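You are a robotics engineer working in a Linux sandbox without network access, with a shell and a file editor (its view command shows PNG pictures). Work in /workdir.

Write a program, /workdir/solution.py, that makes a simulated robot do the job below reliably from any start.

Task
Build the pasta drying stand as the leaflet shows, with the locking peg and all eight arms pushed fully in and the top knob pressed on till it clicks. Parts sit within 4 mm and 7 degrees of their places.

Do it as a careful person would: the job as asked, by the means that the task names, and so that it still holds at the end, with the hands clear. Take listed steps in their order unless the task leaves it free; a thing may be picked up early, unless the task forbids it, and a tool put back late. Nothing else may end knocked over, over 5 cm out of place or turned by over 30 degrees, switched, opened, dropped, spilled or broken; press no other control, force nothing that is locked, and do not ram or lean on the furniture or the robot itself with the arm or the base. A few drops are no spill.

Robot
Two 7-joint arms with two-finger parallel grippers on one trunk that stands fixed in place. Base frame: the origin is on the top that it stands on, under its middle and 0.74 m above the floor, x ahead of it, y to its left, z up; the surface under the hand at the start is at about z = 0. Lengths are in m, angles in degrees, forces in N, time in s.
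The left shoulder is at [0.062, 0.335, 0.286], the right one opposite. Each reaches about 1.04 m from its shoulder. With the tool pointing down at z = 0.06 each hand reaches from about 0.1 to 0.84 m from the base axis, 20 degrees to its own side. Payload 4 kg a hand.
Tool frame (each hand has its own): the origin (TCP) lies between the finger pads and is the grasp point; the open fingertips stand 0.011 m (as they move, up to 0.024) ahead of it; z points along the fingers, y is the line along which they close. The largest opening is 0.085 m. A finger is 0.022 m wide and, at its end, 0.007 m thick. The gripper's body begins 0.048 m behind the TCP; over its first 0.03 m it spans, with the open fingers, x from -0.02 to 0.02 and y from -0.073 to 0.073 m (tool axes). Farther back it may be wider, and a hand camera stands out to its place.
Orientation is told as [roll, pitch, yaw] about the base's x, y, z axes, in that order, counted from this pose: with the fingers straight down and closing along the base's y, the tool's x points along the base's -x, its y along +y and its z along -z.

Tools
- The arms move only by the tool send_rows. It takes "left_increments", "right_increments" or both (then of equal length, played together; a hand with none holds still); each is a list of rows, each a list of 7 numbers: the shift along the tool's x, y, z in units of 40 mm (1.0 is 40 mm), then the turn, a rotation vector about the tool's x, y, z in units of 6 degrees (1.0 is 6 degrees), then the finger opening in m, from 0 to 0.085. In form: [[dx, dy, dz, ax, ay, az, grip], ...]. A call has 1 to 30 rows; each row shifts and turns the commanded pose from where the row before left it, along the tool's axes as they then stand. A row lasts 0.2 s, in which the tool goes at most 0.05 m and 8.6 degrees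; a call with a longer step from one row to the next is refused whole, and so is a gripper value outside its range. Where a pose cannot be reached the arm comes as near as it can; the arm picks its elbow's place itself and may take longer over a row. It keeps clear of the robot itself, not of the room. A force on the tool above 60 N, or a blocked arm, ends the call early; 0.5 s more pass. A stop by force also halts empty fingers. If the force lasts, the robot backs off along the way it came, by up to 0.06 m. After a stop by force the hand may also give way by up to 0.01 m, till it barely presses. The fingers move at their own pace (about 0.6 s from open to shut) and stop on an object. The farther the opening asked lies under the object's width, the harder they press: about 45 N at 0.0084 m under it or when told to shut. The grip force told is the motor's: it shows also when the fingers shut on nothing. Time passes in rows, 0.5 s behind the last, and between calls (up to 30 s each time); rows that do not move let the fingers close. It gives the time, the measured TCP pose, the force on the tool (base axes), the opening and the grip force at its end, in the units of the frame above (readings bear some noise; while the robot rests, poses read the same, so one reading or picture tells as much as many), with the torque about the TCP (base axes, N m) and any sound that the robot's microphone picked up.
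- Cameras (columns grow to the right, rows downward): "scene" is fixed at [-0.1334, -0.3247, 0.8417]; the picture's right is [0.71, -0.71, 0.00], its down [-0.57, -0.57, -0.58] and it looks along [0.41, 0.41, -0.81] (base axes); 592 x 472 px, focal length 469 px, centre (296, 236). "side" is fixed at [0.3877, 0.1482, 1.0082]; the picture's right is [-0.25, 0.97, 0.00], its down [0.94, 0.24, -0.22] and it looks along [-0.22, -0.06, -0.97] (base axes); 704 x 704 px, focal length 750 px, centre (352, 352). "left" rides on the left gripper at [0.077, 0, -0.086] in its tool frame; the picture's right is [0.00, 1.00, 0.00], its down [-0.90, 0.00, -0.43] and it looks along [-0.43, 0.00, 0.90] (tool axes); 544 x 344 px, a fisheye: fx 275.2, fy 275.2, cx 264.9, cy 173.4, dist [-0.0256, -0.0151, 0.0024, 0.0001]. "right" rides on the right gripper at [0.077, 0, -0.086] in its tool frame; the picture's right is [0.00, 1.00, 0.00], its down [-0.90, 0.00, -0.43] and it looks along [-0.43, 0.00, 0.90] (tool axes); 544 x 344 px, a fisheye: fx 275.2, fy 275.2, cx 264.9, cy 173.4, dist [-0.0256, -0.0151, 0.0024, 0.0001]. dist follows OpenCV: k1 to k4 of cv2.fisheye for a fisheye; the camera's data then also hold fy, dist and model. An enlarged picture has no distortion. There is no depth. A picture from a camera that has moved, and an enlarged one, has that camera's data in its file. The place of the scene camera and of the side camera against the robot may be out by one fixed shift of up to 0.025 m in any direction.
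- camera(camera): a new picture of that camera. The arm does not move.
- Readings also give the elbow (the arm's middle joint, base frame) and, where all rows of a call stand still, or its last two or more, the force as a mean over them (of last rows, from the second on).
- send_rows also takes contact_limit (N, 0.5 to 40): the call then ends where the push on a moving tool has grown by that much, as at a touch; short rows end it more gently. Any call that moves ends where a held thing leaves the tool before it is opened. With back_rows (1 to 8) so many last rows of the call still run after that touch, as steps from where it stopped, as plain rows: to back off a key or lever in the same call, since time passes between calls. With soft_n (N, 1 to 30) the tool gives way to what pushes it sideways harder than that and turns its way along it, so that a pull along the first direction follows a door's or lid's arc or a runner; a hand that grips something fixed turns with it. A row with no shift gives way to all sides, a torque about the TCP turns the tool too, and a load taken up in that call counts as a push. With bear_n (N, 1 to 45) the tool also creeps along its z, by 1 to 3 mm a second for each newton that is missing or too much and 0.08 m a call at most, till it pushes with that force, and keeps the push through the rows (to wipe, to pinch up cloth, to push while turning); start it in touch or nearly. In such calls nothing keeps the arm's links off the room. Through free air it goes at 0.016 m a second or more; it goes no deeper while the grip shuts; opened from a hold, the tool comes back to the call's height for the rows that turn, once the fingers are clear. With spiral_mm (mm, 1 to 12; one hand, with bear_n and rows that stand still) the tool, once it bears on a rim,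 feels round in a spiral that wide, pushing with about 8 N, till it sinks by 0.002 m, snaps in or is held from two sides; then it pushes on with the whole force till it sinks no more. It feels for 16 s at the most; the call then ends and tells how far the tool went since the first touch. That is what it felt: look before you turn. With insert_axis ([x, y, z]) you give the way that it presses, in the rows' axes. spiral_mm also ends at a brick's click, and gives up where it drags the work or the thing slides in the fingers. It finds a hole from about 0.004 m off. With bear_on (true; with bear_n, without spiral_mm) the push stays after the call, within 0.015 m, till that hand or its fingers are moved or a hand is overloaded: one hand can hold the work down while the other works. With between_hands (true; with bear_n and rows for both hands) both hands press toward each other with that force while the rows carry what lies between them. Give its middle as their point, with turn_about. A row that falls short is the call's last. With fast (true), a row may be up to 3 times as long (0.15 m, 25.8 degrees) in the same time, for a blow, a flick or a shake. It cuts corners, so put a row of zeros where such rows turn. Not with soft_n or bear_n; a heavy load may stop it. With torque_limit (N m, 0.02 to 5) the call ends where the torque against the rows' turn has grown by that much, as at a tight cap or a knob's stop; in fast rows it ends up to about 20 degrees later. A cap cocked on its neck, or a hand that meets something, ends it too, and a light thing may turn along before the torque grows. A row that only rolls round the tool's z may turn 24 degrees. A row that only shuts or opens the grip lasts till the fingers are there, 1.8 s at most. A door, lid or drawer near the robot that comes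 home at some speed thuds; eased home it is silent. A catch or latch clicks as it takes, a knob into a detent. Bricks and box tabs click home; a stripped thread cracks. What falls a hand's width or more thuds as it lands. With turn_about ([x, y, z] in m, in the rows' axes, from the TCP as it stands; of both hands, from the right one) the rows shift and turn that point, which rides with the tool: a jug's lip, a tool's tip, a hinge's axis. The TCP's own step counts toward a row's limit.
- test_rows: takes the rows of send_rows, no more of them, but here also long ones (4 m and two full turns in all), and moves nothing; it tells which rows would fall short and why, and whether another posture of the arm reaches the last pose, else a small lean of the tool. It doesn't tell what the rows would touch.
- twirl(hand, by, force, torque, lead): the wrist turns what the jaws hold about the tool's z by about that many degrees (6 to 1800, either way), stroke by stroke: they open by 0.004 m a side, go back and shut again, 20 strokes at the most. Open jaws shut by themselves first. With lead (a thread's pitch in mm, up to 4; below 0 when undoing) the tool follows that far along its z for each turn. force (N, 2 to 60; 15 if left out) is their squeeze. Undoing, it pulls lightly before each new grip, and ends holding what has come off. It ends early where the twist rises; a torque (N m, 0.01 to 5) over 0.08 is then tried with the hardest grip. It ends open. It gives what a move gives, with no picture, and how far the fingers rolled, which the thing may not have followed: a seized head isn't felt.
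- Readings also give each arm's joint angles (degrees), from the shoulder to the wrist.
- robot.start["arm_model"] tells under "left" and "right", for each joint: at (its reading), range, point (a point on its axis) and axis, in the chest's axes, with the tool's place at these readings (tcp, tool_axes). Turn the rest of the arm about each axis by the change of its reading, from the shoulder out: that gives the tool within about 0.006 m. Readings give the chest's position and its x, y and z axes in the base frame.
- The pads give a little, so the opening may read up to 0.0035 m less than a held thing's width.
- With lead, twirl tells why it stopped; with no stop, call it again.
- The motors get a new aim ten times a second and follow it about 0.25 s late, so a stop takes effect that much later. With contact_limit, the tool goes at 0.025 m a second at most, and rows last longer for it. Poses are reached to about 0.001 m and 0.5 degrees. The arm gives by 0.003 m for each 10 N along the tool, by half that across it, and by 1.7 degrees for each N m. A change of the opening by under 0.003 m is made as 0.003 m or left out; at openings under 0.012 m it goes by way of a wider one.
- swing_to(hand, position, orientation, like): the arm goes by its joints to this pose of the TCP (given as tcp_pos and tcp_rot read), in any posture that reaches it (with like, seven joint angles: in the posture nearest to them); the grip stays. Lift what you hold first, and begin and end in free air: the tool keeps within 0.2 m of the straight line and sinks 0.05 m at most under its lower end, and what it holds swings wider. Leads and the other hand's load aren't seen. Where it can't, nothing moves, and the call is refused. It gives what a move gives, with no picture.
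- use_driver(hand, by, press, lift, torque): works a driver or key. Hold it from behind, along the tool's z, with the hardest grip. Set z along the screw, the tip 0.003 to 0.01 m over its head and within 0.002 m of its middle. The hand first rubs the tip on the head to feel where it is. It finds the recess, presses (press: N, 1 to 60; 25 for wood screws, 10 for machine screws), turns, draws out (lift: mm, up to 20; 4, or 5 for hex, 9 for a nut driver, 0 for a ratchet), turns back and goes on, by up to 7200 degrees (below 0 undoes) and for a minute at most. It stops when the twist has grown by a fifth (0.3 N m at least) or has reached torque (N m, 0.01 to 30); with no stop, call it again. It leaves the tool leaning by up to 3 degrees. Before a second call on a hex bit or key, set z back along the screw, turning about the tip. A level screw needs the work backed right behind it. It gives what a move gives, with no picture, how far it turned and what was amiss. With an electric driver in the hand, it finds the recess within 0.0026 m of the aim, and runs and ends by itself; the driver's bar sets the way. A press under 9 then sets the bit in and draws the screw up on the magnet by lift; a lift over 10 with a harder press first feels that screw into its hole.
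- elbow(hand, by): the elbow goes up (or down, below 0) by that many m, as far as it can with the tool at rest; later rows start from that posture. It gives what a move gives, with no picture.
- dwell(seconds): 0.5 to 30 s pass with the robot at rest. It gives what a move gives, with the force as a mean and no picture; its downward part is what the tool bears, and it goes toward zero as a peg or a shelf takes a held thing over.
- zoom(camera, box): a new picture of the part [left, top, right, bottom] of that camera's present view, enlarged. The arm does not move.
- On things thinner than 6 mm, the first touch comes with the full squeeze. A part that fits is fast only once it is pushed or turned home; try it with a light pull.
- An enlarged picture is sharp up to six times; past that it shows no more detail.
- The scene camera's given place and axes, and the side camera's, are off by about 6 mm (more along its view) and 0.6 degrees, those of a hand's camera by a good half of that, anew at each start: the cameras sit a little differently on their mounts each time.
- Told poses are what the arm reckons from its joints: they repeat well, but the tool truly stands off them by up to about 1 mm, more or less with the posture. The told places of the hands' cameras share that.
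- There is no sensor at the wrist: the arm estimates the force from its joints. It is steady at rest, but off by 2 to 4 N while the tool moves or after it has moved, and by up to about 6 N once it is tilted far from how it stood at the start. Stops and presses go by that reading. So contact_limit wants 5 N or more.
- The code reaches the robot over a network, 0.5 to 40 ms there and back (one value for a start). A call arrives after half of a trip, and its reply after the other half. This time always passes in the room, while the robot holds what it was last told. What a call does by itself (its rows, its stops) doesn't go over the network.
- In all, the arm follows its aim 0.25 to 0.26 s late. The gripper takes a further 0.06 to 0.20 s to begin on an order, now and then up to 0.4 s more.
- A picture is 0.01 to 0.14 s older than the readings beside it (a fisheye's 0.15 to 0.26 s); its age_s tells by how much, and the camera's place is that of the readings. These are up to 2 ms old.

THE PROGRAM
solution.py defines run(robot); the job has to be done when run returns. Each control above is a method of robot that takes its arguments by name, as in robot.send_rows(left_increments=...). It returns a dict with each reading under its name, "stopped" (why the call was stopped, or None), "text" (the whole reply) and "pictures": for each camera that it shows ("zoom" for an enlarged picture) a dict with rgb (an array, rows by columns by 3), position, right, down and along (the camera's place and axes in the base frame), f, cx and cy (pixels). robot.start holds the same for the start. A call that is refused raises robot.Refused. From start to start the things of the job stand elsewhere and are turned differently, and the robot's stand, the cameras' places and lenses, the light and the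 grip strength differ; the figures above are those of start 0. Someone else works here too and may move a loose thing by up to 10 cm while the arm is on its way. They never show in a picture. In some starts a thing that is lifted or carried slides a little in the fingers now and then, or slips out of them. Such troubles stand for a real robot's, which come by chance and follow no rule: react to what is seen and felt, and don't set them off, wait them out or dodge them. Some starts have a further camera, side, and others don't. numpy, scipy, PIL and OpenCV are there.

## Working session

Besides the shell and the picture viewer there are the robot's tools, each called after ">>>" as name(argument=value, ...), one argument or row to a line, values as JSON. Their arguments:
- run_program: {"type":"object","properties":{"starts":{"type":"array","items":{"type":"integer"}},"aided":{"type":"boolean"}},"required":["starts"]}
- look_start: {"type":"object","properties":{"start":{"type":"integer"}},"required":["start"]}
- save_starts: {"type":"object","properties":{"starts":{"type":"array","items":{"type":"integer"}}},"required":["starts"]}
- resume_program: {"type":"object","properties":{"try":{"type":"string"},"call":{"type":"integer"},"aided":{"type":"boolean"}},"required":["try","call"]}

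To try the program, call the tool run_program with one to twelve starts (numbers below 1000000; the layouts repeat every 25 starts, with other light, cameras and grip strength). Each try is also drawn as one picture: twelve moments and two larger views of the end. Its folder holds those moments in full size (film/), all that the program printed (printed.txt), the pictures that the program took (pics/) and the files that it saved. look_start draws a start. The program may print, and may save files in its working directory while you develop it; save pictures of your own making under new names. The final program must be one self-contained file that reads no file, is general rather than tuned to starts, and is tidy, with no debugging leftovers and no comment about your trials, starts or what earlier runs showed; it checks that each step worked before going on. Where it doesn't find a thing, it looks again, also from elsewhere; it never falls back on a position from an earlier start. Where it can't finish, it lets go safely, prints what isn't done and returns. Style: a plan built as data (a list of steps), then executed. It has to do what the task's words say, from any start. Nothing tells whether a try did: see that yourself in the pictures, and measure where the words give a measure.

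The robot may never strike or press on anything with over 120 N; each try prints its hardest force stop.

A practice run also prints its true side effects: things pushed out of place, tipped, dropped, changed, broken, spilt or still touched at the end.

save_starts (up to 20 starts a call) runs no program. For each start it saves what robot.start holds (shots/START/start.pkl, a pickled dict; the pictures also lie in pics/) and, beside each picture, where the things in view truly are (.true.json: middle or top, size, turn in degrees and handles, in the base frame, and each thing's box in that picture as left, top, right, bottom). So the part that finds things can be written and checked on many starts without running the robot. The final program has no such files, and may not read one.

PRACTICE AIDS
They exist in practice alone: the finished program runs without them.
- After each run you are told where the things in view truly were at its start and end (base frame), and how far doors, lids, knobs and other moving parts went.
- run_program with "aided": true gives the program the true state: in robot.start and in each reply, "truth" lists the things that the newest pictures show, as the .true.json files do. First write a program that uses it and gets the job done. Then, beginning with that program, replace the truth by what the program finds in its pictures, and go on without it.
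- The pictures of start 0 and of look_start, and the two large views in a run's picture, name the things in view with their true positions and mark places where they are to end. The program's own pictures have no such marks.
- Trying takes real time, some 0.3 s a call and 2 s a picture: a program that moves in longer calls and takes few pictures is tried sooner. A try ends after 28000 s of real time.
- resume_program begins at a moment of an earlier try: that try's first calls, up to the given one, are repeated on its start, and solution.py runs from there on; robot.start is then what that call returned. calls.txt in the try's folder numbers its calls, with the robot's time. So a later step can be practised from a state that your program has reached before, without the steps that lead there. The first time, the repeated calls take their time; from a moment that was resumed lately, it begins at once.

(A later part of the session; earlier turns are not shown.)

>>> run_program(
  starts=[13,14,15,16],
)

```text
start 13: the program ran to its end; ended at 1009 s after 551 calls; force stops 0; side effects: none; picture: runs/037_start13/film.png
truly, at the start (base frame, m): marble base middle [0.3, 0.085, 0.034], turned -79.0 degrees; tall post middle [0.437, 0.213, 0.087], turned -62.0 degrees; locking peg middle [0.282, -0.364, 0.021], turned -155.0 degrees; square hub middle [0.205, 0.238, 0.014], turned -87.0 degrees; drying arm middle [0.173, -0.132, 0.021], turned -155.0 degrees; drying arm middle [0.187, -0.161, 0.021], turned -155.0 degrees; drying arm middle [0.2, -0.19, 0.021], turned -155.0 degrees; drying arm middle [0.213, -0.219, 0.021], turned -155.0 degrees; square hub middle [0.201, 0.325, 0.014], turned -69.0 degrees; drying arm middle [0.227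, -0.248, 0.021], turned -155.0 degrees; drying arm middle [0.24, -0.277, 0.021], turned -155.0 degrees; drying arm middle [0.253, -0.307, 0.021], turned -155.0 degrees; drying arm middle [0.266, -0.336, 0.021], turned -155.0 degrees; short post middle [0.368, 0.331, 0.043], turned -93.0 degrees; noodle wand middle [0.46, 0.336, 0.062], turned -76.0 degrees; top knob middle [0.317, 0.267, 0.014], turned -120.0 degrees
truly, at the end (base frame, m): marble base middle [0.3, 0.085, 0.034], turned -79.0 degrees; tall post middle [0.3, 0.085, 0.111], turned 101.0 degrees; locking peg middle [0.308, 0.038, 0.05], turned -80.0 degrees; square hub middle [0.3, 0.085, 0.163], turned -79.0 degrees; drying arm middle [0.315, 0.005, 0.16], turned -80.0 degrees; drying arm middle [0.38, 0.099, 0.159], turned 10.0 degrees; drying arm middle [0.284, 0.164, 0.161], turned 102.0 degrees; drying arm middle [0.22, 0.069, 0.16], turned -169.0 degrees; square hub middle [0.301, 0.085, 0.237], turned -34.0 degrees; drying arm middle [0.369, 0.041, 0.233], turned -33.0 degrees; drying arm middle [0.348, 0.152, 0.234], turned 55.0 degrees; drying arm middle [0.234, 0.131, 0.234], turned 145.0 degrees; drying arm middle [0.256, 0.017, 0.235], turned -124.0 degrees; short post middle [0.301, 0.085, 0.22], turned 101.0 degrees; noodle wand middle [0.251, 0.128, 0.08], turned 41.0 degrees; top knob middle [0.301, 0.085, 0.265], turned -4.0 degrees
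the stand is built

start 14: the program ran to its end; ended at 1106 s after 595 calls; force stops 0; side effects: none; picture: runs/037_start14/film.png
truly, at the start (base frame, m): marble base middle [0.348, 0.111, 0.034], turned -83.0 degrees; tall post middle [0.511, 0.155, 0.087], turned -86.0 degrees; locking peg middle [0.267, -0.397, 0.021], turned 154.0 degrees; square hub middle [0.202, 0.161, 0.014], turned -86.0 degrees; drying arm middle [0.378, -0.166, 0.021], turned 154.0 degrees; drying arm middle [0.364, -0.195, 0.021], turned 154.0 degrees; drying arm middle [0.349, -0.223, 0.021], turned 154.0 degrees; drying arm middle [0.335, -0.252, 0.021], turned 154.0 degrees; square hub middle [0.237, 0.254, 0.014], turned -112.0 degrees; drying arm middle [0.321, -0.281, 0.021], turned 154.0 degrees; drying arm middle [0.307, -0.309, 0.021], turned 154.0 degrees; drying arm middle [0.293, -0.338, 0.021], turned 154.0 degrees; drying arm middle [0.279, -0.367, 0.021], turned 154.0 degrees; short post middle [0.275, 0.35, 0.043], turned -108.0 degrees; noodle wand middle [0.52, 0.287, 0.062], turned -108.0 degrees; top knob middle [0.408, 0.228, 0.014], turned -96.0 degrees
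truly, at the end (base frame, m): marble base middle [0.348, 0.112, 0.034], turned -83.0 degrees; tall post middle [0.348, 0.112, 0.111], turned 97.0 degrees; locking peg middle [0.352, 0.065, 0.05], turned -86.0 degrees; square hub middle [0.349, 0.112, 0.163], turned -173.0 degrees; drying arm middle [0.361, 0.032, 0.16], turned -80.0 degrees; drying arm middle [0.429, 0.124, 0.161], turned 8.0 degrees; drying arm middle [0.339, 0.193, 0.161], turned 97.0 degrees; drying arm middle [0.268, 0.102, 0.159], turned -173.0 degrees; square hub middle [0.349, 0.112, 0.237], turned -38.0 degrees; drying arm middle [0.413, 0.063, 0.235], turned -37.0 degrees; drying arm middle [0.399, 0.176, 0.235], turned 51.0 degrees; drying arm middle [0.286, 0.164, 0.234], turned 140.0 degrees; drying arm middle [0.299, 0.049, 0.235], turned -128.0 degrees; short post middle [0.348, 0.112, 0.22], turned -173.0 degrees; noodle wand middle [0.303, 0.159, 0.08], turned 111.0 degrees; top knob middle [0.348, 0.112, 0.265], turned 30.0 degrees
fit the locking peg: the locking peg slipped out of the fingers
the stand is built

start 15: the program ran to its end; ended at 1138 s after 615 calls; force stops 0; side effects: none; picture: runs/037_start15/film.png
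truly, at the start (base frame, m): marble base middle [0.295, 0.1, 0.034], turned -89.0 degrees; tall post middle [0.473, 0.134, 0.087], turned -103.0 degrees; locking peg middle [0.186, -0.398, 0.021], turned 169.0 degrees; square hub middle [0.138, 0.198, 0.014], turned -91.0 degrees; drying arm middle [0.232, -0.146, 0.021], turned 169.0 degrees; drying arm middle [0.226, -0.178, 0.021], turned 169.0 degrees; drying arm middle [0.22, -0.209, 0.021], turned 169.0 degrees; drying arm middle [0.214, -0.24, 0.021], turned 169.0 degrees; square hub middle [0.192, 0.348, 0.014], turned -93.0 degrees; drying arm middle [0.208, -0.272, 0.021], turned 169.0 degrees; drying arm middle [0.202, -0.303, 0.021], turned 169.0 degrees; drying arm middle [0.196, -0.335, 0.021], turned 169.0 degrees; drying arm middle [0.189, -0.366, 0.021], turned 169.0 degrees; short post middle [0.36, 0.358, 0.043], turned -98.0 degrees; noodle wand middle [0.477, 0.305, 0.062], turned -117.0 degrees; top knob middle [0.263, 0.241, 0.014], turned -116.0 degrees
truly, at the end (base frame, m): marble base middle [0.295, 0.1, 0.034], turned -89.0 degrees; tall post middle [0.295, 0.1, 0.111], turned -88.0 degrees; locking peg middle [0.295, 0.052, 0.05], turned -90.0 degrees; square hub middle [0.296, 0.1, 0.237], turned 47.0 degrees; drying arm middle [0.298, 0.018, 0.16], turned -89.0 degrees; drying arm middle [0.377, 0.101, 0.159], turned 1.0 degrees; drying arm middle [0.293, 0.18, 0.161], turned 92.0 degrees; drying arm middle [0.214, 0.097, 0.161], turned -179.0 degrees; square hub middle [0.296, 0.099, 0.163], turned -88.0 degrees; drying arm middle [0.357, 0.046, 0.234], turned -41.0 degrees; drying arm middle [0.352, 0.158, 0.234], turned 46.0 degrees; drying arm middle [0.238, 0.157, 0.233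], turned 135.0 degrees; drying arm middle [0.24, 0.04, 0.234], turned -133.0 degrees; short post middle [0.296, 0.1, 0.22], turned 2.0 degrees; noodle wand middle [0.255, 0.151, 0.08], turned 122.0 degrees; top knob middle [0.296, 0.1, 0.265], turned -126.0 degrees
the stand is built

start 16: the program ran to its end; ended at 303 s after 103 calls; force stops 0; side effects: none; picture: runs/037_start16/film.png
truly, at the start (base frame, m): marble base middle [0.398, 0.164, 0.034], turned -121.0 degrees; tall post middle [0.57, 0.216, 0.087], turned -138.0 degrees; locking peg middle [0.048, -0.155, 0.021], turned 133.0 degrees; square hub middle [0.377, 0.356, 0.014], turned -100.0 degrees; drying arm middle [0.232, 0.023, 0.021], turned 133.0 degrees; drying arm middle [0.209, 0.001, 0.021], turned 133.0 degrees; drying arm middle [0.186, -0.021, 0.021], turned 133.0 degrees; drying arm middle [0.163, -0.043, 0.021], turned 133.0 degrees; square hub middle [0.438, 0.477, 0.014], turned -160.0 degrees; drying arm middle [0.139, -0.065, 0.021], turned 133.0 degrees; drying arm middle [0.116, -0.087, 0.021], turned 133.0 degrees; drying arm middle [0.093, -0.109, 0.021], turned 133.0 degrees; drying arm middle [0.07, -0.131, 0.021], turned 133.0 degrees; short post middle [0.532, 0.389, 0.043], turned -128.0 degrees; noodle wand middle [0.61, 0.295, 0.062], turned -147.0 degrees; top knob middle [0.514, 0.269, 0.014], turned -106.0 degrees
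truly, at the end (base frame, m): marble base middle [0.398, 0.164, 0.034], turned -121.0 degrees; tall post middle [0.57, 0.216, 0.087], turned -138.0 degrees; locking peg middle [0.048, -0.155, 0.021], turned 133.0 degrees; square hub middle [0.377, 0.356, 0.014], turned -100.0 degrees; drying arm middle [0.232, 0.023, 0.021], turned 133.0 degrees; drying arm middle [0.209, 0.001, 0.021], turned 133.0 degrees; drying arm middle [0.186, -0.021, 0.021], turned 133.0 degrees; drying arm middle [0.163, -0.043, 0.021], turned 133.0 degrees; square hub middle [0.438, 0.477, 0.014], turned -160.0 degrees; drying arm middle [0.139, -0.065, 0.021], turned 133.0 degrees; drying arm middle [0.116, -0.087, 0.021], turned 133.0 degrees; drying arm middle [0.093, -0.109, 0.021], turned 133.0 degrees; drying arm middle [0.07, -0.131, 0.021], turned 133.0 degrees; short post middle [0.532, 0.389, 0.043], turned -128.0 degrees; noodle wand middle [0.61, 0.295, 0.062], turned -147.0 degrees; top knob middle [0.514, 0.269, 0.014], turned -106.0 degrees
find the parts: not found: leaflet
find the parts: not found: leaflet
fit the wand: there is no way to get at the noodle wand
fit the wand: there is no way to get at the noodle wand
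fit the wand: there is no way to get at the noodle wand
fit the wand: there is no way to get at the noodle wand
fit the wand: there is no way to get at the noodle wand
fit the wand: there is no way to get at the noodle wand
not done: fit the wand; fit the tall post; fit the locking peg; fit the lower hub; fit the lower arm 1; fit the lower arm 2; fit the lower arm 3; fit the lower arm 4; fit the short post; fit the upper hub; fit the upper arm 1; fit the upper arm 2; fit the upper arm 3; fit the upper arm 4; fit the top knob; check the locking peg; check the lower arm 1; check the lower arm 2; check the lower arm 3; check the lower arm 4; check the upper arm 1; check the upper arm 2; check the upper arm 3; check the upper arm 4; take the hands away
```

```bash
cd /workdir; ls runs/037_start16 runs/037_start16/pics | head -40; cat runs/037_start16/printed.txt | cut -c1-100
```

```text
runs/037_start16:
calls.txt
film
film.png
pics
printed.txt
solution.py

runs/037_start16/pics:
000_left.json
000_left.png
000_right.json
000_right.png
000_scene.json
000_scene.png
000_side.json
000_side.png
008_right.json
008_right.png
011_right.json
011_right.png
013_right.json
013_right.png
019_left.json
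019_left.png
022_left.json
022_left.png
024_left.json
024_left.png
028_zoom.json
028_zoom.png
031_zoom.json
031_zoom.png
033_zoom.json
033_zoom.png
036_zoom.json
036_zoom.png
038_zoom.json
038_zoom.png
041_zoom.json
find the parts: not found: leaflet
find the parts: not found: leaflet
fit the wand: there is no way to get at the noodle wand
fit the wand: there is no way to get at the noodle wand
fit the wand: there is no way to get at the noodle wand
fit the wand: there is no way to get at the noodle wand
fit the wand: there is no way to get at the noodle wand
fit the wand: there is no way to get at the noodle wand
not done: fit the wand; fit the tall post; fit the locking peg; fit the lower hub; fit the lower arm
```

View /workdir/runs/037_start16/film.png

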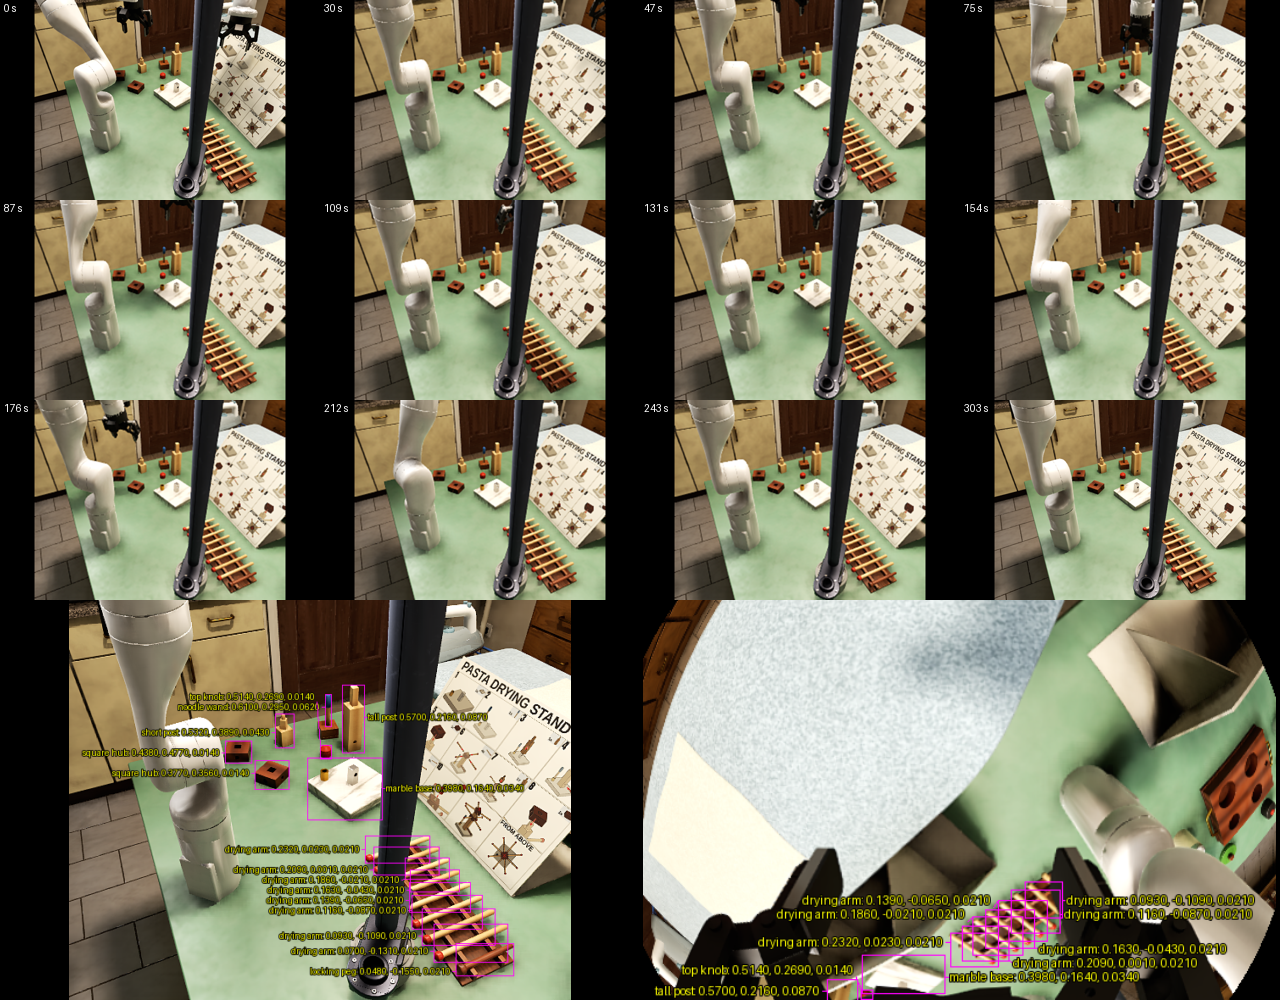

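```bash
cd /workdir && wc -l src/*.py && cat src/h_scout.py
```

```text
   98 src/a_geom.py
   79 src/b_boxes.py
  127 src/c_shapes.py
  193 src/c_z_parts.py
   50 src/d_chain.py
  281 src/e_view.py
  113 src/f_arm.py
  241 src/g_cell.py
  232 src/h_scout.py
  191 src/i_plan.py
  416 src/j_build.py
 2021 total


# ---------------------------------------------------------------- finding and measuring the things

STATIONS = [
    ("right", (0.30, -0.36), 90), ("right", (0.44, -0.20), 180), ("right", (0.32, -0.06), -90),
    ("left", (0.28, 0.40), -90), ("left", (0.44, 0.30), 180), ("left", (0.30, 0.16), 90)]
MORE_STATIONS = [
    ("left", (0.24, 0.10), 30), ("left", (0.50, 0.20), 120), ("left", (0.42, 0.46), -45),
    ("right", (0.50, -0.30), -60), ("right", (0.22, -0.10), 0), ("right", (0.30, 0.10), -120)]
SEARCHED = (-0.04, -0.58), (0.68, 0.56)
LIKELY, FAINT, AGREED = 0.15, 0.33, 0.4


def all_round(*pitches):
    return [pointing_down((0, 0, 0), yaw, pitch) for yaw in range(0, 360, 60) for pitch in pitches]


def distinct(poses, shape):
    """The poses without those that put the shape nearly where an earlier one does."""
    kept = []
    for pose in poses:
        if all(np.linalg.norm(carry(pose, shape.middle) - carry(other, shape.middle)) > 0.012
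               or apart(pose, other)[1] > 20 for other in kept):
            kept.append(pose)
    return kept


def loosely(thing, millimetres, degrees, height=0.8, slope=0.4):
    """A covariance for a thing that may have shifted and turned, mainly on the level that it rests on."""
    return spread((millimetres, millimetres, height), (slope, slope, degrees), thing.pose, frame(thing.middle))


class Scout(Cell):
    """Finds the things with the hand cameras and keeps their poses true."""

    def __init__(self, robot):
        super().__init__(robot)
        self.stand, self.shots, self.sought = {}, [], GROUPS
        self.tours = itertools.cycle((STATIONS, MORE_STATIONS))

    def tour(self, stations):
        """Wide views from high stations, each with its arm and the tool's pose."""
        shots = []
        for arm in self.arms:
            self.climb(arm)
        for name, place, yaw in stations:
            arm = self.arms[HANDS.index(name)]
            if not self.holds(arm):
                self.prepare(arm, WIDE)
            try:
                self.travel(arm, pointing_down((*place, HIGH), yaw, 5))
            except Trouble as trouble:
                print(f"looking from elsewhere: {trouble}")
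            shots.append((self.wide(arm), arm, arm.pose))
        return shots

    @staticmethod
    def survey(shots):
        for view, arm, tool in shots:
            view.pose = tool @ arm.mount
        return Survey([view for view, _, _ in shots], *SEARCHED)

    def rise(self):
        """Takes both hands up from wherever they start."""
        for arm in self.arms:
            self.move(arm, straight(arm.pose, raised(arm.pose, HIGH)))
        for arm in self.arms:
            arm.swing(PARKED[arm.name])

    def find_base(self):
        self.shots += self.tour(next(self.tours))
        if not self.find([(BASE, np.eye(4))], self.survey(self.shots)):
            raise Trouble("the marble base is not found")
        self.stand["base"] = self.things[0]

    def find_parts(self):
        survey = self.survey(self.shots)
        self.sought = [group for group in self.sought if not self.find(group, survey)]
        if self.sought:
            self.shots = self.shots[-len(STATIONS):] + self.tour(next(self.tours))
            raise Trouble("not found: " + ", ".join(group[-1][0].name for group in self.sought))
        self.unexplored = Boxes()

    def find(self, group, survey):
        """Adds a group's things where the survey, and then a closer look, show them."""
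        shape = Shape(members=[(kind.shape, pose) for kind, pose in group])
        rated = survey.candidates(shape, [np.eye(4)], self.boxes())
        candidates = [pose for likeness, pose in rated if likeness > LIKELY]
        if group[0][0] is LEAFLET:
            return self.find_leaflet(candidates, survey.views)
        for pose in distinct(candidates, shape)[:4]:
            whole = Thing(group[0][0] if len(group) == 1 else Kind(group[0][0].name, shape), pose)
            if self.confirm(whole, loosely(whole, 6, 6) if self.stand else spread(6, (1, 1, 4))):
                self.things += [Thing(kind, levelled(whole.pose) @ inner) for kind, inner in group]
                return True
        return False

    def find_leaflet(self, candidates, views):
        """Adds the leaflet, and with it the furniture that stands behind it at the table's far edge."""
        ahead = [pose for pose in candidates if pose[0, 3] > 0.35 and abs(heading(pose)) < 45]
        fits = [measure(views, LEAFLET.shape, pose, spread((8, 20, 0.1), (0.1, 0.1, 3))) for pose in ahead[:12]]
        if fits:
            leaflet = Thing(LEAFLET, max(fits, key=lambda fit: fit[2])[0])
            self.things.append(leaflet)
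            self.fixtures += BEHIND_LEAFLET.at(shift(leaflet.pose[0, 3]))
        return bool(fits)

    def calibrate(self, name):
        """Learns how the camera sits on the hand, from the base seen in many attitudes."""
        arm = self.arms[HANDS.index(name)]
        base, hand, obstacles = self.stand["base"], self.hand(arm), self.obstacles(arm)
        poses = []
        for k, yaw in enumerate(range(0, 360, 45)):
            choices = [raised(pointing_down(base.middle, yaw, pitch) @ shift(z=-0.2), HIGH * (k % 2))
                       for pitch in ((0, 15, -15), (-15, 0, 15), (25, 10, -10))[k % 3]]
            poses += [pose for pose in choices if arm.room(pose, hand, obstacles) > 0.012][:1]
        poses.sort(key=lambda pose: arm.chain.solve(pose)[6])
        shots = []
        for pose in poses[::1 if arm.posture[6] < 0 else -1]:
            with contextlib.suppress(Trouble):
                self.travel(arm, pose)
                shots += [(view, arm.pose) for view in self.zoom(arm, base.middle, 0.115)]
        mount, pose, agreeing = hand_eye(shots, BASE.shape, base.pose, arm.mount)
        if agreeing < 4:
            raise Trouble(f"the {arm.name} camera could not be calibrated")
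        arm.mount, base.pose = mount, pose

    def cover(self, *things):
        """All that may hide the things, the hand's load included."""
        carried = self.held.thing.boxes if self.held and self.held.thing not in things else Boxes()
        return self.boxes(*things) + carried

    def refine(self, thing, views, *priors, or_at=()):
        """Corrects a thing's pose if the views show it near there; tells whether they do.

        A later prior, or another pose to start from, has to explain the views better than the first.
        """
        guesses = itertools.product((thing.pose, *or_at), priors)
        fits = [measure(views, thing.kind.shape, pose, prior, self.cover(thing)) for pose, prior in guesses]
        pose, _, support = fits[np.argmax([fit[2] - 0.02 * min(rank, 2) for rank, fit in enumerate(fits)])]
        if support > AGREED:
            thing.pose = pose
        return support > AGREED

    def close_up(self, arm, thing):
        return self.zoom(arm, thing.middle, thing.kind.shape.radius + 0.012)

    def approach(self, thing, focus, *attitudes, arm=None):
        """Takes the given or the nearer arm to where it sees the thing well, and gives that arm.

        The lists of attitudes are tried in turn.
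        """
        arms = [arm] if arm else sorted(self.arms, key=lambda arm: np.linalg.norm(arm.chain.points[1] - focus))
        for choices, arm in itertools.product(attitudes, arms):
            for pose in self.vantages(arm, thing, focus, choices)[:3]:
                with contextlib.suppress(Trouble):
                    self.travel(arm, pose)
                    return arm
        raise Trouble(f"no camera can get a view of the {thing.kind.name}")

    def confirm(self, thing, prior, sides=1):
        """Looks closely, from so many sides at least, at where a thing is supposed to be."""
        post, guess, views = thing.kind is TALL_POST, thing.pose, []
        focus = carry(guess, (0, 0, 0.06)) if post else thing.middle
        attitudes = [all_round(-20), all_round(0)] if post else [all_round(0, 25)]
        for looks in range(1, 4):
            try:
                arm = self.approach(thing, focus, *attitudes)
            except Trouble:
                return False
            views += self.close_up(arm, thing)
            thing.pose = guess
            if not self.refine(thing, views, prior, or_at=thing.kind.look_alikes(guess)):
                return False
            thing.pose = thing.kind.at_rest(thing.pose)
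            if looks >= sides and (not post or self.find_cross_hole(arm, thing)):
                return True
            attitudes.insert(0, [turn("z", yaw) @ arm.pose for yaw in (110, 160, -110)])
        return False

    def find_cross_hole(self, arm, post):
        """Tells the post's drilled faces from its plain ones, which look alike from afar."""
        hole, votes = CROSS_HOLES[0], set()
        for view, quarter in itertools.product(self.zoom(arm, carry(post.pose, (0, 0, 0.029)), 0.04), range(4)):
            face = post.pose @ turn("z", 90 * quarter) @ hole.pose
            if unit(view.eye - face[:3, 3]) @ face[:3, 2] > 0.2 \
                    and view.sees(carry(face, 1.5 * hole.points), self.cover(post)).all():
                votes.add(view.shows_rim(hole, face) == (quarter % 2 == 0))
        if votes == {False}:
            post.pose = post.pose @ turn("z", 90)
        return len(votes) == 1

    def whereabouts(self, thing, survey):
        """The poses at which the survey shows a lost thing, the likeliest first; it may have dropped back, too."""
        shape, others = thing.kind.shape, self.boxes(thing)
        found = survey.candidates(shape, thing.kind.rests, others)
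        if thing.rested is not None:
            propped = survey.candidates(shape, thing.kind.propped(), others)
            found += [(0.9 * likeness, pose) for likeness, pose in propped if shape.boxes.at(pose).gap(others) < 0.006]
            found.append((LIKELY + survey.likeness(shape, thing.rested, others), thing.rested))
        return [pose for likeness, pose in sorted(found, key=lambda entry: -entry[0]) if likeness > LIKELY]

    def relocate(self, thing):
        """Searches for a thing that is not where it was, first near there and then all over the table."""
        arm = min(self.arms, key=lambda arm: np.linalg.norm(arm.chain.points[1] - thing.middle))
        place, last, shots, seen = np.clip(thing.middle[:2], (0.24, -0.4), (0.5, 0.45)), thing.pose, [], []
        twins = sum((other.boxes for other in self.things if other.kind is thing.kind and not other.lost), Boxes())
        shape = thing.kind.shape
        top = max(shape.boxes.at(rest).corners()[..., 2].max() for rest in thing.kind.rests)
        self.unexplored = Boxes.spanning((-100, 800, -600, 600, 0, top / MM + 24))
        try:
            for stations in ([(arm.name, place, yaw) for yaw in (-120, 0, 120)], STATIONS, MORE_STATIONS):
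                shots += self.tour(stations)
                poses = seen + self.whereabouts(thing, self.survey(shots))
                for thing.pose in distinct(poses, shape)[len(seen):][:4]:
                    seen.append(thing.pose)
                    confirmed = self.confirm(thing, loosely(thing, 6, 8, 4, 5), sides=2)
                    if confirmed and not shape.clashes(thing.pose, twins):
                        thing.lost = False
                        return self.check_neighbours(thing)
        finally:
            self.unexplored = Boxes()
        thing.pose = last
        raise Trouble(f"the {thing.kind.name} cannot be found")

    def check_neighbours(self, thing):
        """Measures anew the loose parts that a fallen or shifted thing may have nudged."""
        for other in self.things:
            loose = other is not thing and other.kind.grips and not other.step and not other.lost
            if loose and other.boxes.gap(thing.boxes) < 0.008:
                self.confirm(other, loosely(other, 6, 8, 1, 2))
```

```bash
cd /workdir && cat src/g_cell.py && cat runs/037_start16/printed.txt | head -30 && ls runs/037_start16 runs/037_start16/pics | head -80
```

```text
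# ---------------------------------------------------------------- the table as known, and moving over it

TABLE = Boxes.spanning((-400, 1200, -1200, 1200, -100, 0))
CAMERA_MAST = Boxes.spanning((-150, 50, -50, 50, 0, 110), (-150, 20, -30, 30, 0, 900))
OTHER_WORK = Boxes.spanning((-400, 1200, -1200, -570, 0, 300))
BEHIND_LEAFLET = Boxes.spanning((90, 700, -1200, 1200, 0, 170), (160, 700, -1200, 1200, 0, 330))
UNEXPLORED = Boxes.spanning((-100, 800, -600, 600, 0, 180), (470, 800, -600, 600, 0, 280))
SIDE_STEPS = [frame(turn("z", yaw)[:3, 0] * distance) for distance in (0.05, 0.11) for yaw in range(0, 360, 45)]
BEFORE = 0.06


@dataclass(eq=False)
class Thing:
    """A thing on the table, with the step that it is `meant` for or was fitted in.

    It is `lost` if it has left its pose; `rested` is the pose from which it was last taken up.
    """

    kind: Kind
    pose: np.ndarray
    lost: bool = False
    meant: Step = None
    step: Step = None
    rested: np.ndarray = None

    @property
    def boxes(self):
        return self.kind.shape.boxes.at(self.pose)

    @property
    def middle(self):
        return carry(self.pose, self.kind.shape.middle)


@dataclass(eq=False)
class Grasp:
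    """An arm's way to hold a part: `hold` is the part's pose in the tool's frame, and `thing` what is held so."""

    arm: Arm
    grip: Grip
    hold: np.ndarray
    thing: Thing = None

    @property
    def load(self):
        return self.thing.kind.shape.boxes.at(self.hold)

    def shows(self, point):
        """Whether the hand's camera has a view of a point in the thing's frame."""
        points, lens, camera = carry(self.hold, [point]), self.arm.lens, self.arm.mount
        hidden = jaws(self.grip.width * MM).crossed(points, camera[:3, 3]).any()
        return lens.within(lens.project(points, camera)).all() and not hidden


def together(things):
    """The things as one shape, in the frame of the first."""
    return Shape(members=[(thing.kind.shape, inverse(things[0].pose) @ thing.pose) for thing in things])


def raised(pose, height):
    return shift(z=max(0.0, height - pose[2, 3])) @ pose


def backed(pose, distance=BEFORE):
    return pose @ shift(z=-distance)


def climbs(pose, height, step):
    """The ways from a pose up to a height: straight, or after a step back or aside."""
    for corner in [pose, backed(pose, 0.08)] + [side_step @ pose for side_step in SIDE_STEPS]:
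        yield straight(pose, corner, step) + straight(corner, raised(corner, height), step)


def tilt(pose):
    """Degrees by which a tool leans from pointing straight down."""
    return np.degrees(np.arccos(np.clip(-pose[2, 2], -1, 1)))


class Cell:
    """Keeps track of the things and moves the arms clear of them."""

    def __init__(self, robot):
        self.robot, self.readings = robot, dict(robot.start)
        self.arms = [Arm(robot, name, self.readings) for name in HANDS]
        self.things, self.held = [], None
        self.fixtures, self.unexplored = CAMERA_MAST + OTHER_WORK, UNEXPLORED
        self.parking = {arm: arm.outline(PARKED[arm.name]) for arm in self.arms}

    def other(self, arm):
        return self.arms[arm is self.arms[0]]

    def boxes(self, *without):
        """The boxes of the things whose places are known."""
        without += (self.held.thing,) if self.held else ()
        return sum((thing.boxes for thing in self.things if not thing.lost and thing not in without), Boxes())

    def surroundings(self, arm):
        return TABLE + self.fixtures + self.parking[self.other(arm)]

    def obstacles(self, arm):
        return self.surroundings(arm) + self.unexplored + self.boxes()

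    def holds(self, arm):
        return self.held is not None and self.held.arm is arm

    def hand(self, arm):
        """The fingers as they stand, with what they hold."""
        return jaws(round(max(arm.opening, arm.read("opening")), 3)) + (self.held.load if self.holds(arm) else Boxes())

    def route(self, arm, goal):
        """The lowest way to the goal that keeps well clear, or else the clearest, in short steps where it is tight."""
        start, hand, step = arm.pose, self.hand(arm), 0.02 if self.held else 0.035
        margin = np.clip(arm.chain.margin(arm.chain.solve(start)) - 1, -5, 2)
        outside = arm.room(start, hand, self.unexplored, margin) > 0
        obstacles = self.obstacles(arm) if outside else self.surroundings(arm) + self.boxes()
        first, last = (arm.room(pose, hand, obstacles, margin) for pose in (start, goal))
        if first == OUT_OF_REACH or last < -0.008:
            raise Trouble(f"the {arm.name} arm cannot go there")

        def clearest(paths):
            best, most = None, -0.025
            for path in paths:
                spare = 0.0
                for pose in path:
                    wanted = min(0.02, first + 0.15 * apart(start, pose)[0], last + 0.15 * apart(pose, goal)[0])
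                    room = arm.room(pose, hand, obstacles, margin)
                    spare = min(spare, room - wanted if room > min(first, last, 0.003) - 0.001 else -1)
                    if spare <= most:
                        break
                best, most = (path, spare) if spare > most else (best, most)
                if most > -0.003:
                    break
            return best

        def crossings():
            for height in (0, *np.arange(min(start[2, 3], goal[2, 3]) + 0.04, 0.56, 0.04)):
                ascent, descent = clearest(climbs(start, height, step)), clearest(climbs(goal, height, step))
                if ascent and descent and (across := arm.sweep(ascent[-1], descent[-1], step)):
                    yield ascent + across + descent[-2::-1] + [goal]

        path = clearest(crossings())
        if path is None:
            raise Trouble(f"the {arm.name} arm has no clear way")
        legs = [straight(a, b, 0.008, 3) if arm.room(b, hand, obstacles, margin) < 0.008 else [b]
                for a, b in zip([start] + path, path) if not np.allclose(a, b)]
        return sum(legs, [])

    def move(self, arm, poses, **options):
        """Follows the poses; tells whether a touch, as asked for in the options, ended the move."""
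        stopped = arm.follow(poses, **options)
        if self.holds(arm):
            self.held.thing.pose = arm.pose @ self.held.hold
            if arm.read("opening") < 0.6 * self.held.grip.width * MM or "left the tool" in (stopped or ""):
                thing, self.held = self.held.thing, None
                thing.lost, thing.step = True, None
                raise Slip(f"the {thing.kind.name} slipped out of the fingers")
        if stopped and not options:
            raise Trouble(f"the {arm.name} arm was stopped: {stopped}")
        return bool(stopped)

    def travel(self, arm, goal):
        """Takes an arm to a pose in free air, with the other arm out of the way."""
        other = self.other(arm)
        if not other.parked:
            self.go(other, PARKED[other.name])
        self.go(arm, goal)

    def go(self, arm, goal):
        if arm.twisted and not self.holds(arm) and apart(arm.pose, goal)[0] > 0.15:
            with contextlib.suppress(Trouble):
                self.move(arm, self.route(arm, raised(arm.pose, HIGH)))
                arm.swing(raised(goal, HIGH))
        self.move(arm, self.route(arm, goal) + [goal])
        distance, angle = apart(arm.pose, goal)
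        if distance > 0.006 or angle > 3:
            raise Trouble(f"the {arm.name} arm fell short by {distance / MM:.0f} mm")

    def steer(self, arm, start, goal, stages=3):
        """Goes straight to the goal in stages, each of which makes up for the error left by the one before."""
        for pose in straight(start, goal, apart(start, goal)[0] / stages + 1e-6):
            self.move(arm, straight(arm.pose, pose, 0.008) + [pose])
        distance, angle = apart(arm.pose, goal)
        if distance > 0.002 or angle > 1.5:
            raise Trouble(f"the {arm.name} arm fell short by {distance / MM:.0f} mm")

    def open(self, arm, opening):
        if opening != arm.opening:
            arm.opening = opening
            self.move(arm, [arm.pose] * 4)

    def climb(self, arm):
        """Takes a hand up from where it is, if it can."""
        if arm.pose[2, 3] < HIGH - 0.02:
            with contextlib.suppress(Trouble):
                self.travel(arm, raised(arm.pose, HIGH))

    def prepare(self, arm, opening):
        """Sets the empty fingers to an opening, higher up if there is no room for that here."""
        if arm.room(arm.pose, jaws(opening), self.obstacles(arm)) < 0.005:
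            self.climb(arm)
        self.open(arm, opening)

    # ------------------------------------------------------------ looking

    def view(self, arm, picture):
        cover = jaws(round(arm.read("opening"), 3)).at(arm.pose) + arm.links(arm.posture) + arm.column
        return View(picture, arm.pose @ arm.mount, cover + self.other(arm).outline() + CAMERA_MAST)

    def wide(self, arm):
        view = self.view(arm, self.robot.camera(camera=arm.name)["pictures"][arm.name])
        view.cover += self.hand(arm).at(arm.pose)
        return view

    def zoom(self, arm, point, radius):
        """A list with an enlarged view of a ball round the point, or empty if that is out of the picture."""
        lens, camera = arm.lens, arm.pose @ arm.mount
        pixel = lens.project(point, camera)
        half = np.clip(lens.focal[0] * np.arctan(radius / np.linalg.norm(point - camera[:3, 3])), 45, 171)
        if not lens.within(pixel, -0.6 * half):
            return []
        pixel = np.clip(pixel, half, lens.size - half)
        box = [int(value) for value in (*(pixel - half), *(pixel + half))]
        return [self.view(arm, self.robot.zoom(camera=arm.name, box=box)["pictures"]["zoom"])]

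    def vantages(self, arm, thing, focus, attitudes):
        """Poses in the given attitudes from which the arm sees the thing round the focus, the best first."""
        hand, obstacles, rated = self.hand(arm), self.obstacles(arm), []
        others, distances = self.boxes(thing) + arm.column + CAMERA_MAST, (0.08, 0.11, 0.15, 0.2, 0.26)
        for attitude, x, y, z in itertools.product(attitudes, (0, 0.04), (0, -0.03, 0.03), distances):
            pose = frame(focus, attitude[:3, :3]) @ shift(-x, -y, -z)
            if arm.room(pose, hand, obstacles) < 0.015:
                continue
            camera = pose @ arm.mount
            points = carry(thing.pose, thing.kind.shape.edges(carry(inverse(thing.pose), camera[:3, 3]))[0])
            seen = arm.lens.within(arm.lens.project(points, camera), 15) \
                & ~(others + hand.at(pose)).crossed(points, camera[:3, 3]).any(0)
            worth = np.exp(-np.linalg.norm(points[seen] - focus, axis=1) / 0.04).sum()
            rated.append((worth / (z + 0.15 + abs(y)), pose))
        return [pose for worth, pose in sorted(rated, key=lambda entry: -entry[0]) if worth > 0]
find the parts: not found: leaflet
find the parts: not found: leaflet
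fit the wand: there is no way to get at the noodle wand
fit the wand: there is no way to get at the noodle wand
fit the wand: there is no way to get at the noodle wand
fit the wand: there is no way to get at the noodle wand
fit the wand: there is no way to get at the noodle wand
fit the wand: there is no way to get at the noodle wand
not done: fit the wand; fit the tall post; fit the locking peg; fit the lower hub; fit the lower arm 1; fit the lower arm 2; fit the lower arm 3; fit the lower arm 4; fit the short post; fit the upper hub; fit the upper arm 1; fit the upper arm 2; fit the upper arm 3; fit the upper arm 4; fit the top knob; check the locking peg; check the lower arm 1; check the lower arm 2; check the lower arm 3; check the lower arm 4; check the upper arm 1; check the upper arm 2; check the upper arm 3; check the upper arm 4; take the hands away
runs/037_start16:
calls.txt
film
film.png
pics
printed.txt
solution.py

runs/037_start16/pics:
000_left.json
000_left.png
000_right.json
000_right.png
000_scene.json
000_scene.png
000_side.json
000_side.png
008_right.json
008_right.png
011_right.json
011_right.png
013_right.json
013_right.png
019_left.json
019_left.png
022_left.json
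022_left.png
024_left.json
024_left.png
028_zoom.json
028_zoom.png
031_zoom.json
031_zoom.png
033_zoom.json
033_zoom.png
036_zoom.json
036_zoom.png
038_zoom.json
038_zoom.png
041_zoom.json
041_zoom.png
043_zoom.json
043_zoom.png
051_zoom.json
051_zoom.png
053_zoom.json
053_zoom.png
056_zoom.json
056_zoom.png
058_zoom.json
058_zoom.png
061_zoom.json
061_zoom.png
063_zoom.json
063_zoom.png
069_zoom.json
069_zoom.png
076_zoom.json
076_zoom.png
080_zoom.json
080_zoom.png
081_zoom.json
081_zoom.png
083_zoom.json
083_zoom.png
086_zoom.json
086_zoom.png
088_zoom.json
088_zoom.png
092_zoom.json
092_zoom.png
097_left.json
097_left.png
099_left.json
099_left.png
102_left.json
102_left.png
108_right.json
108_right.png
110_right.json
```

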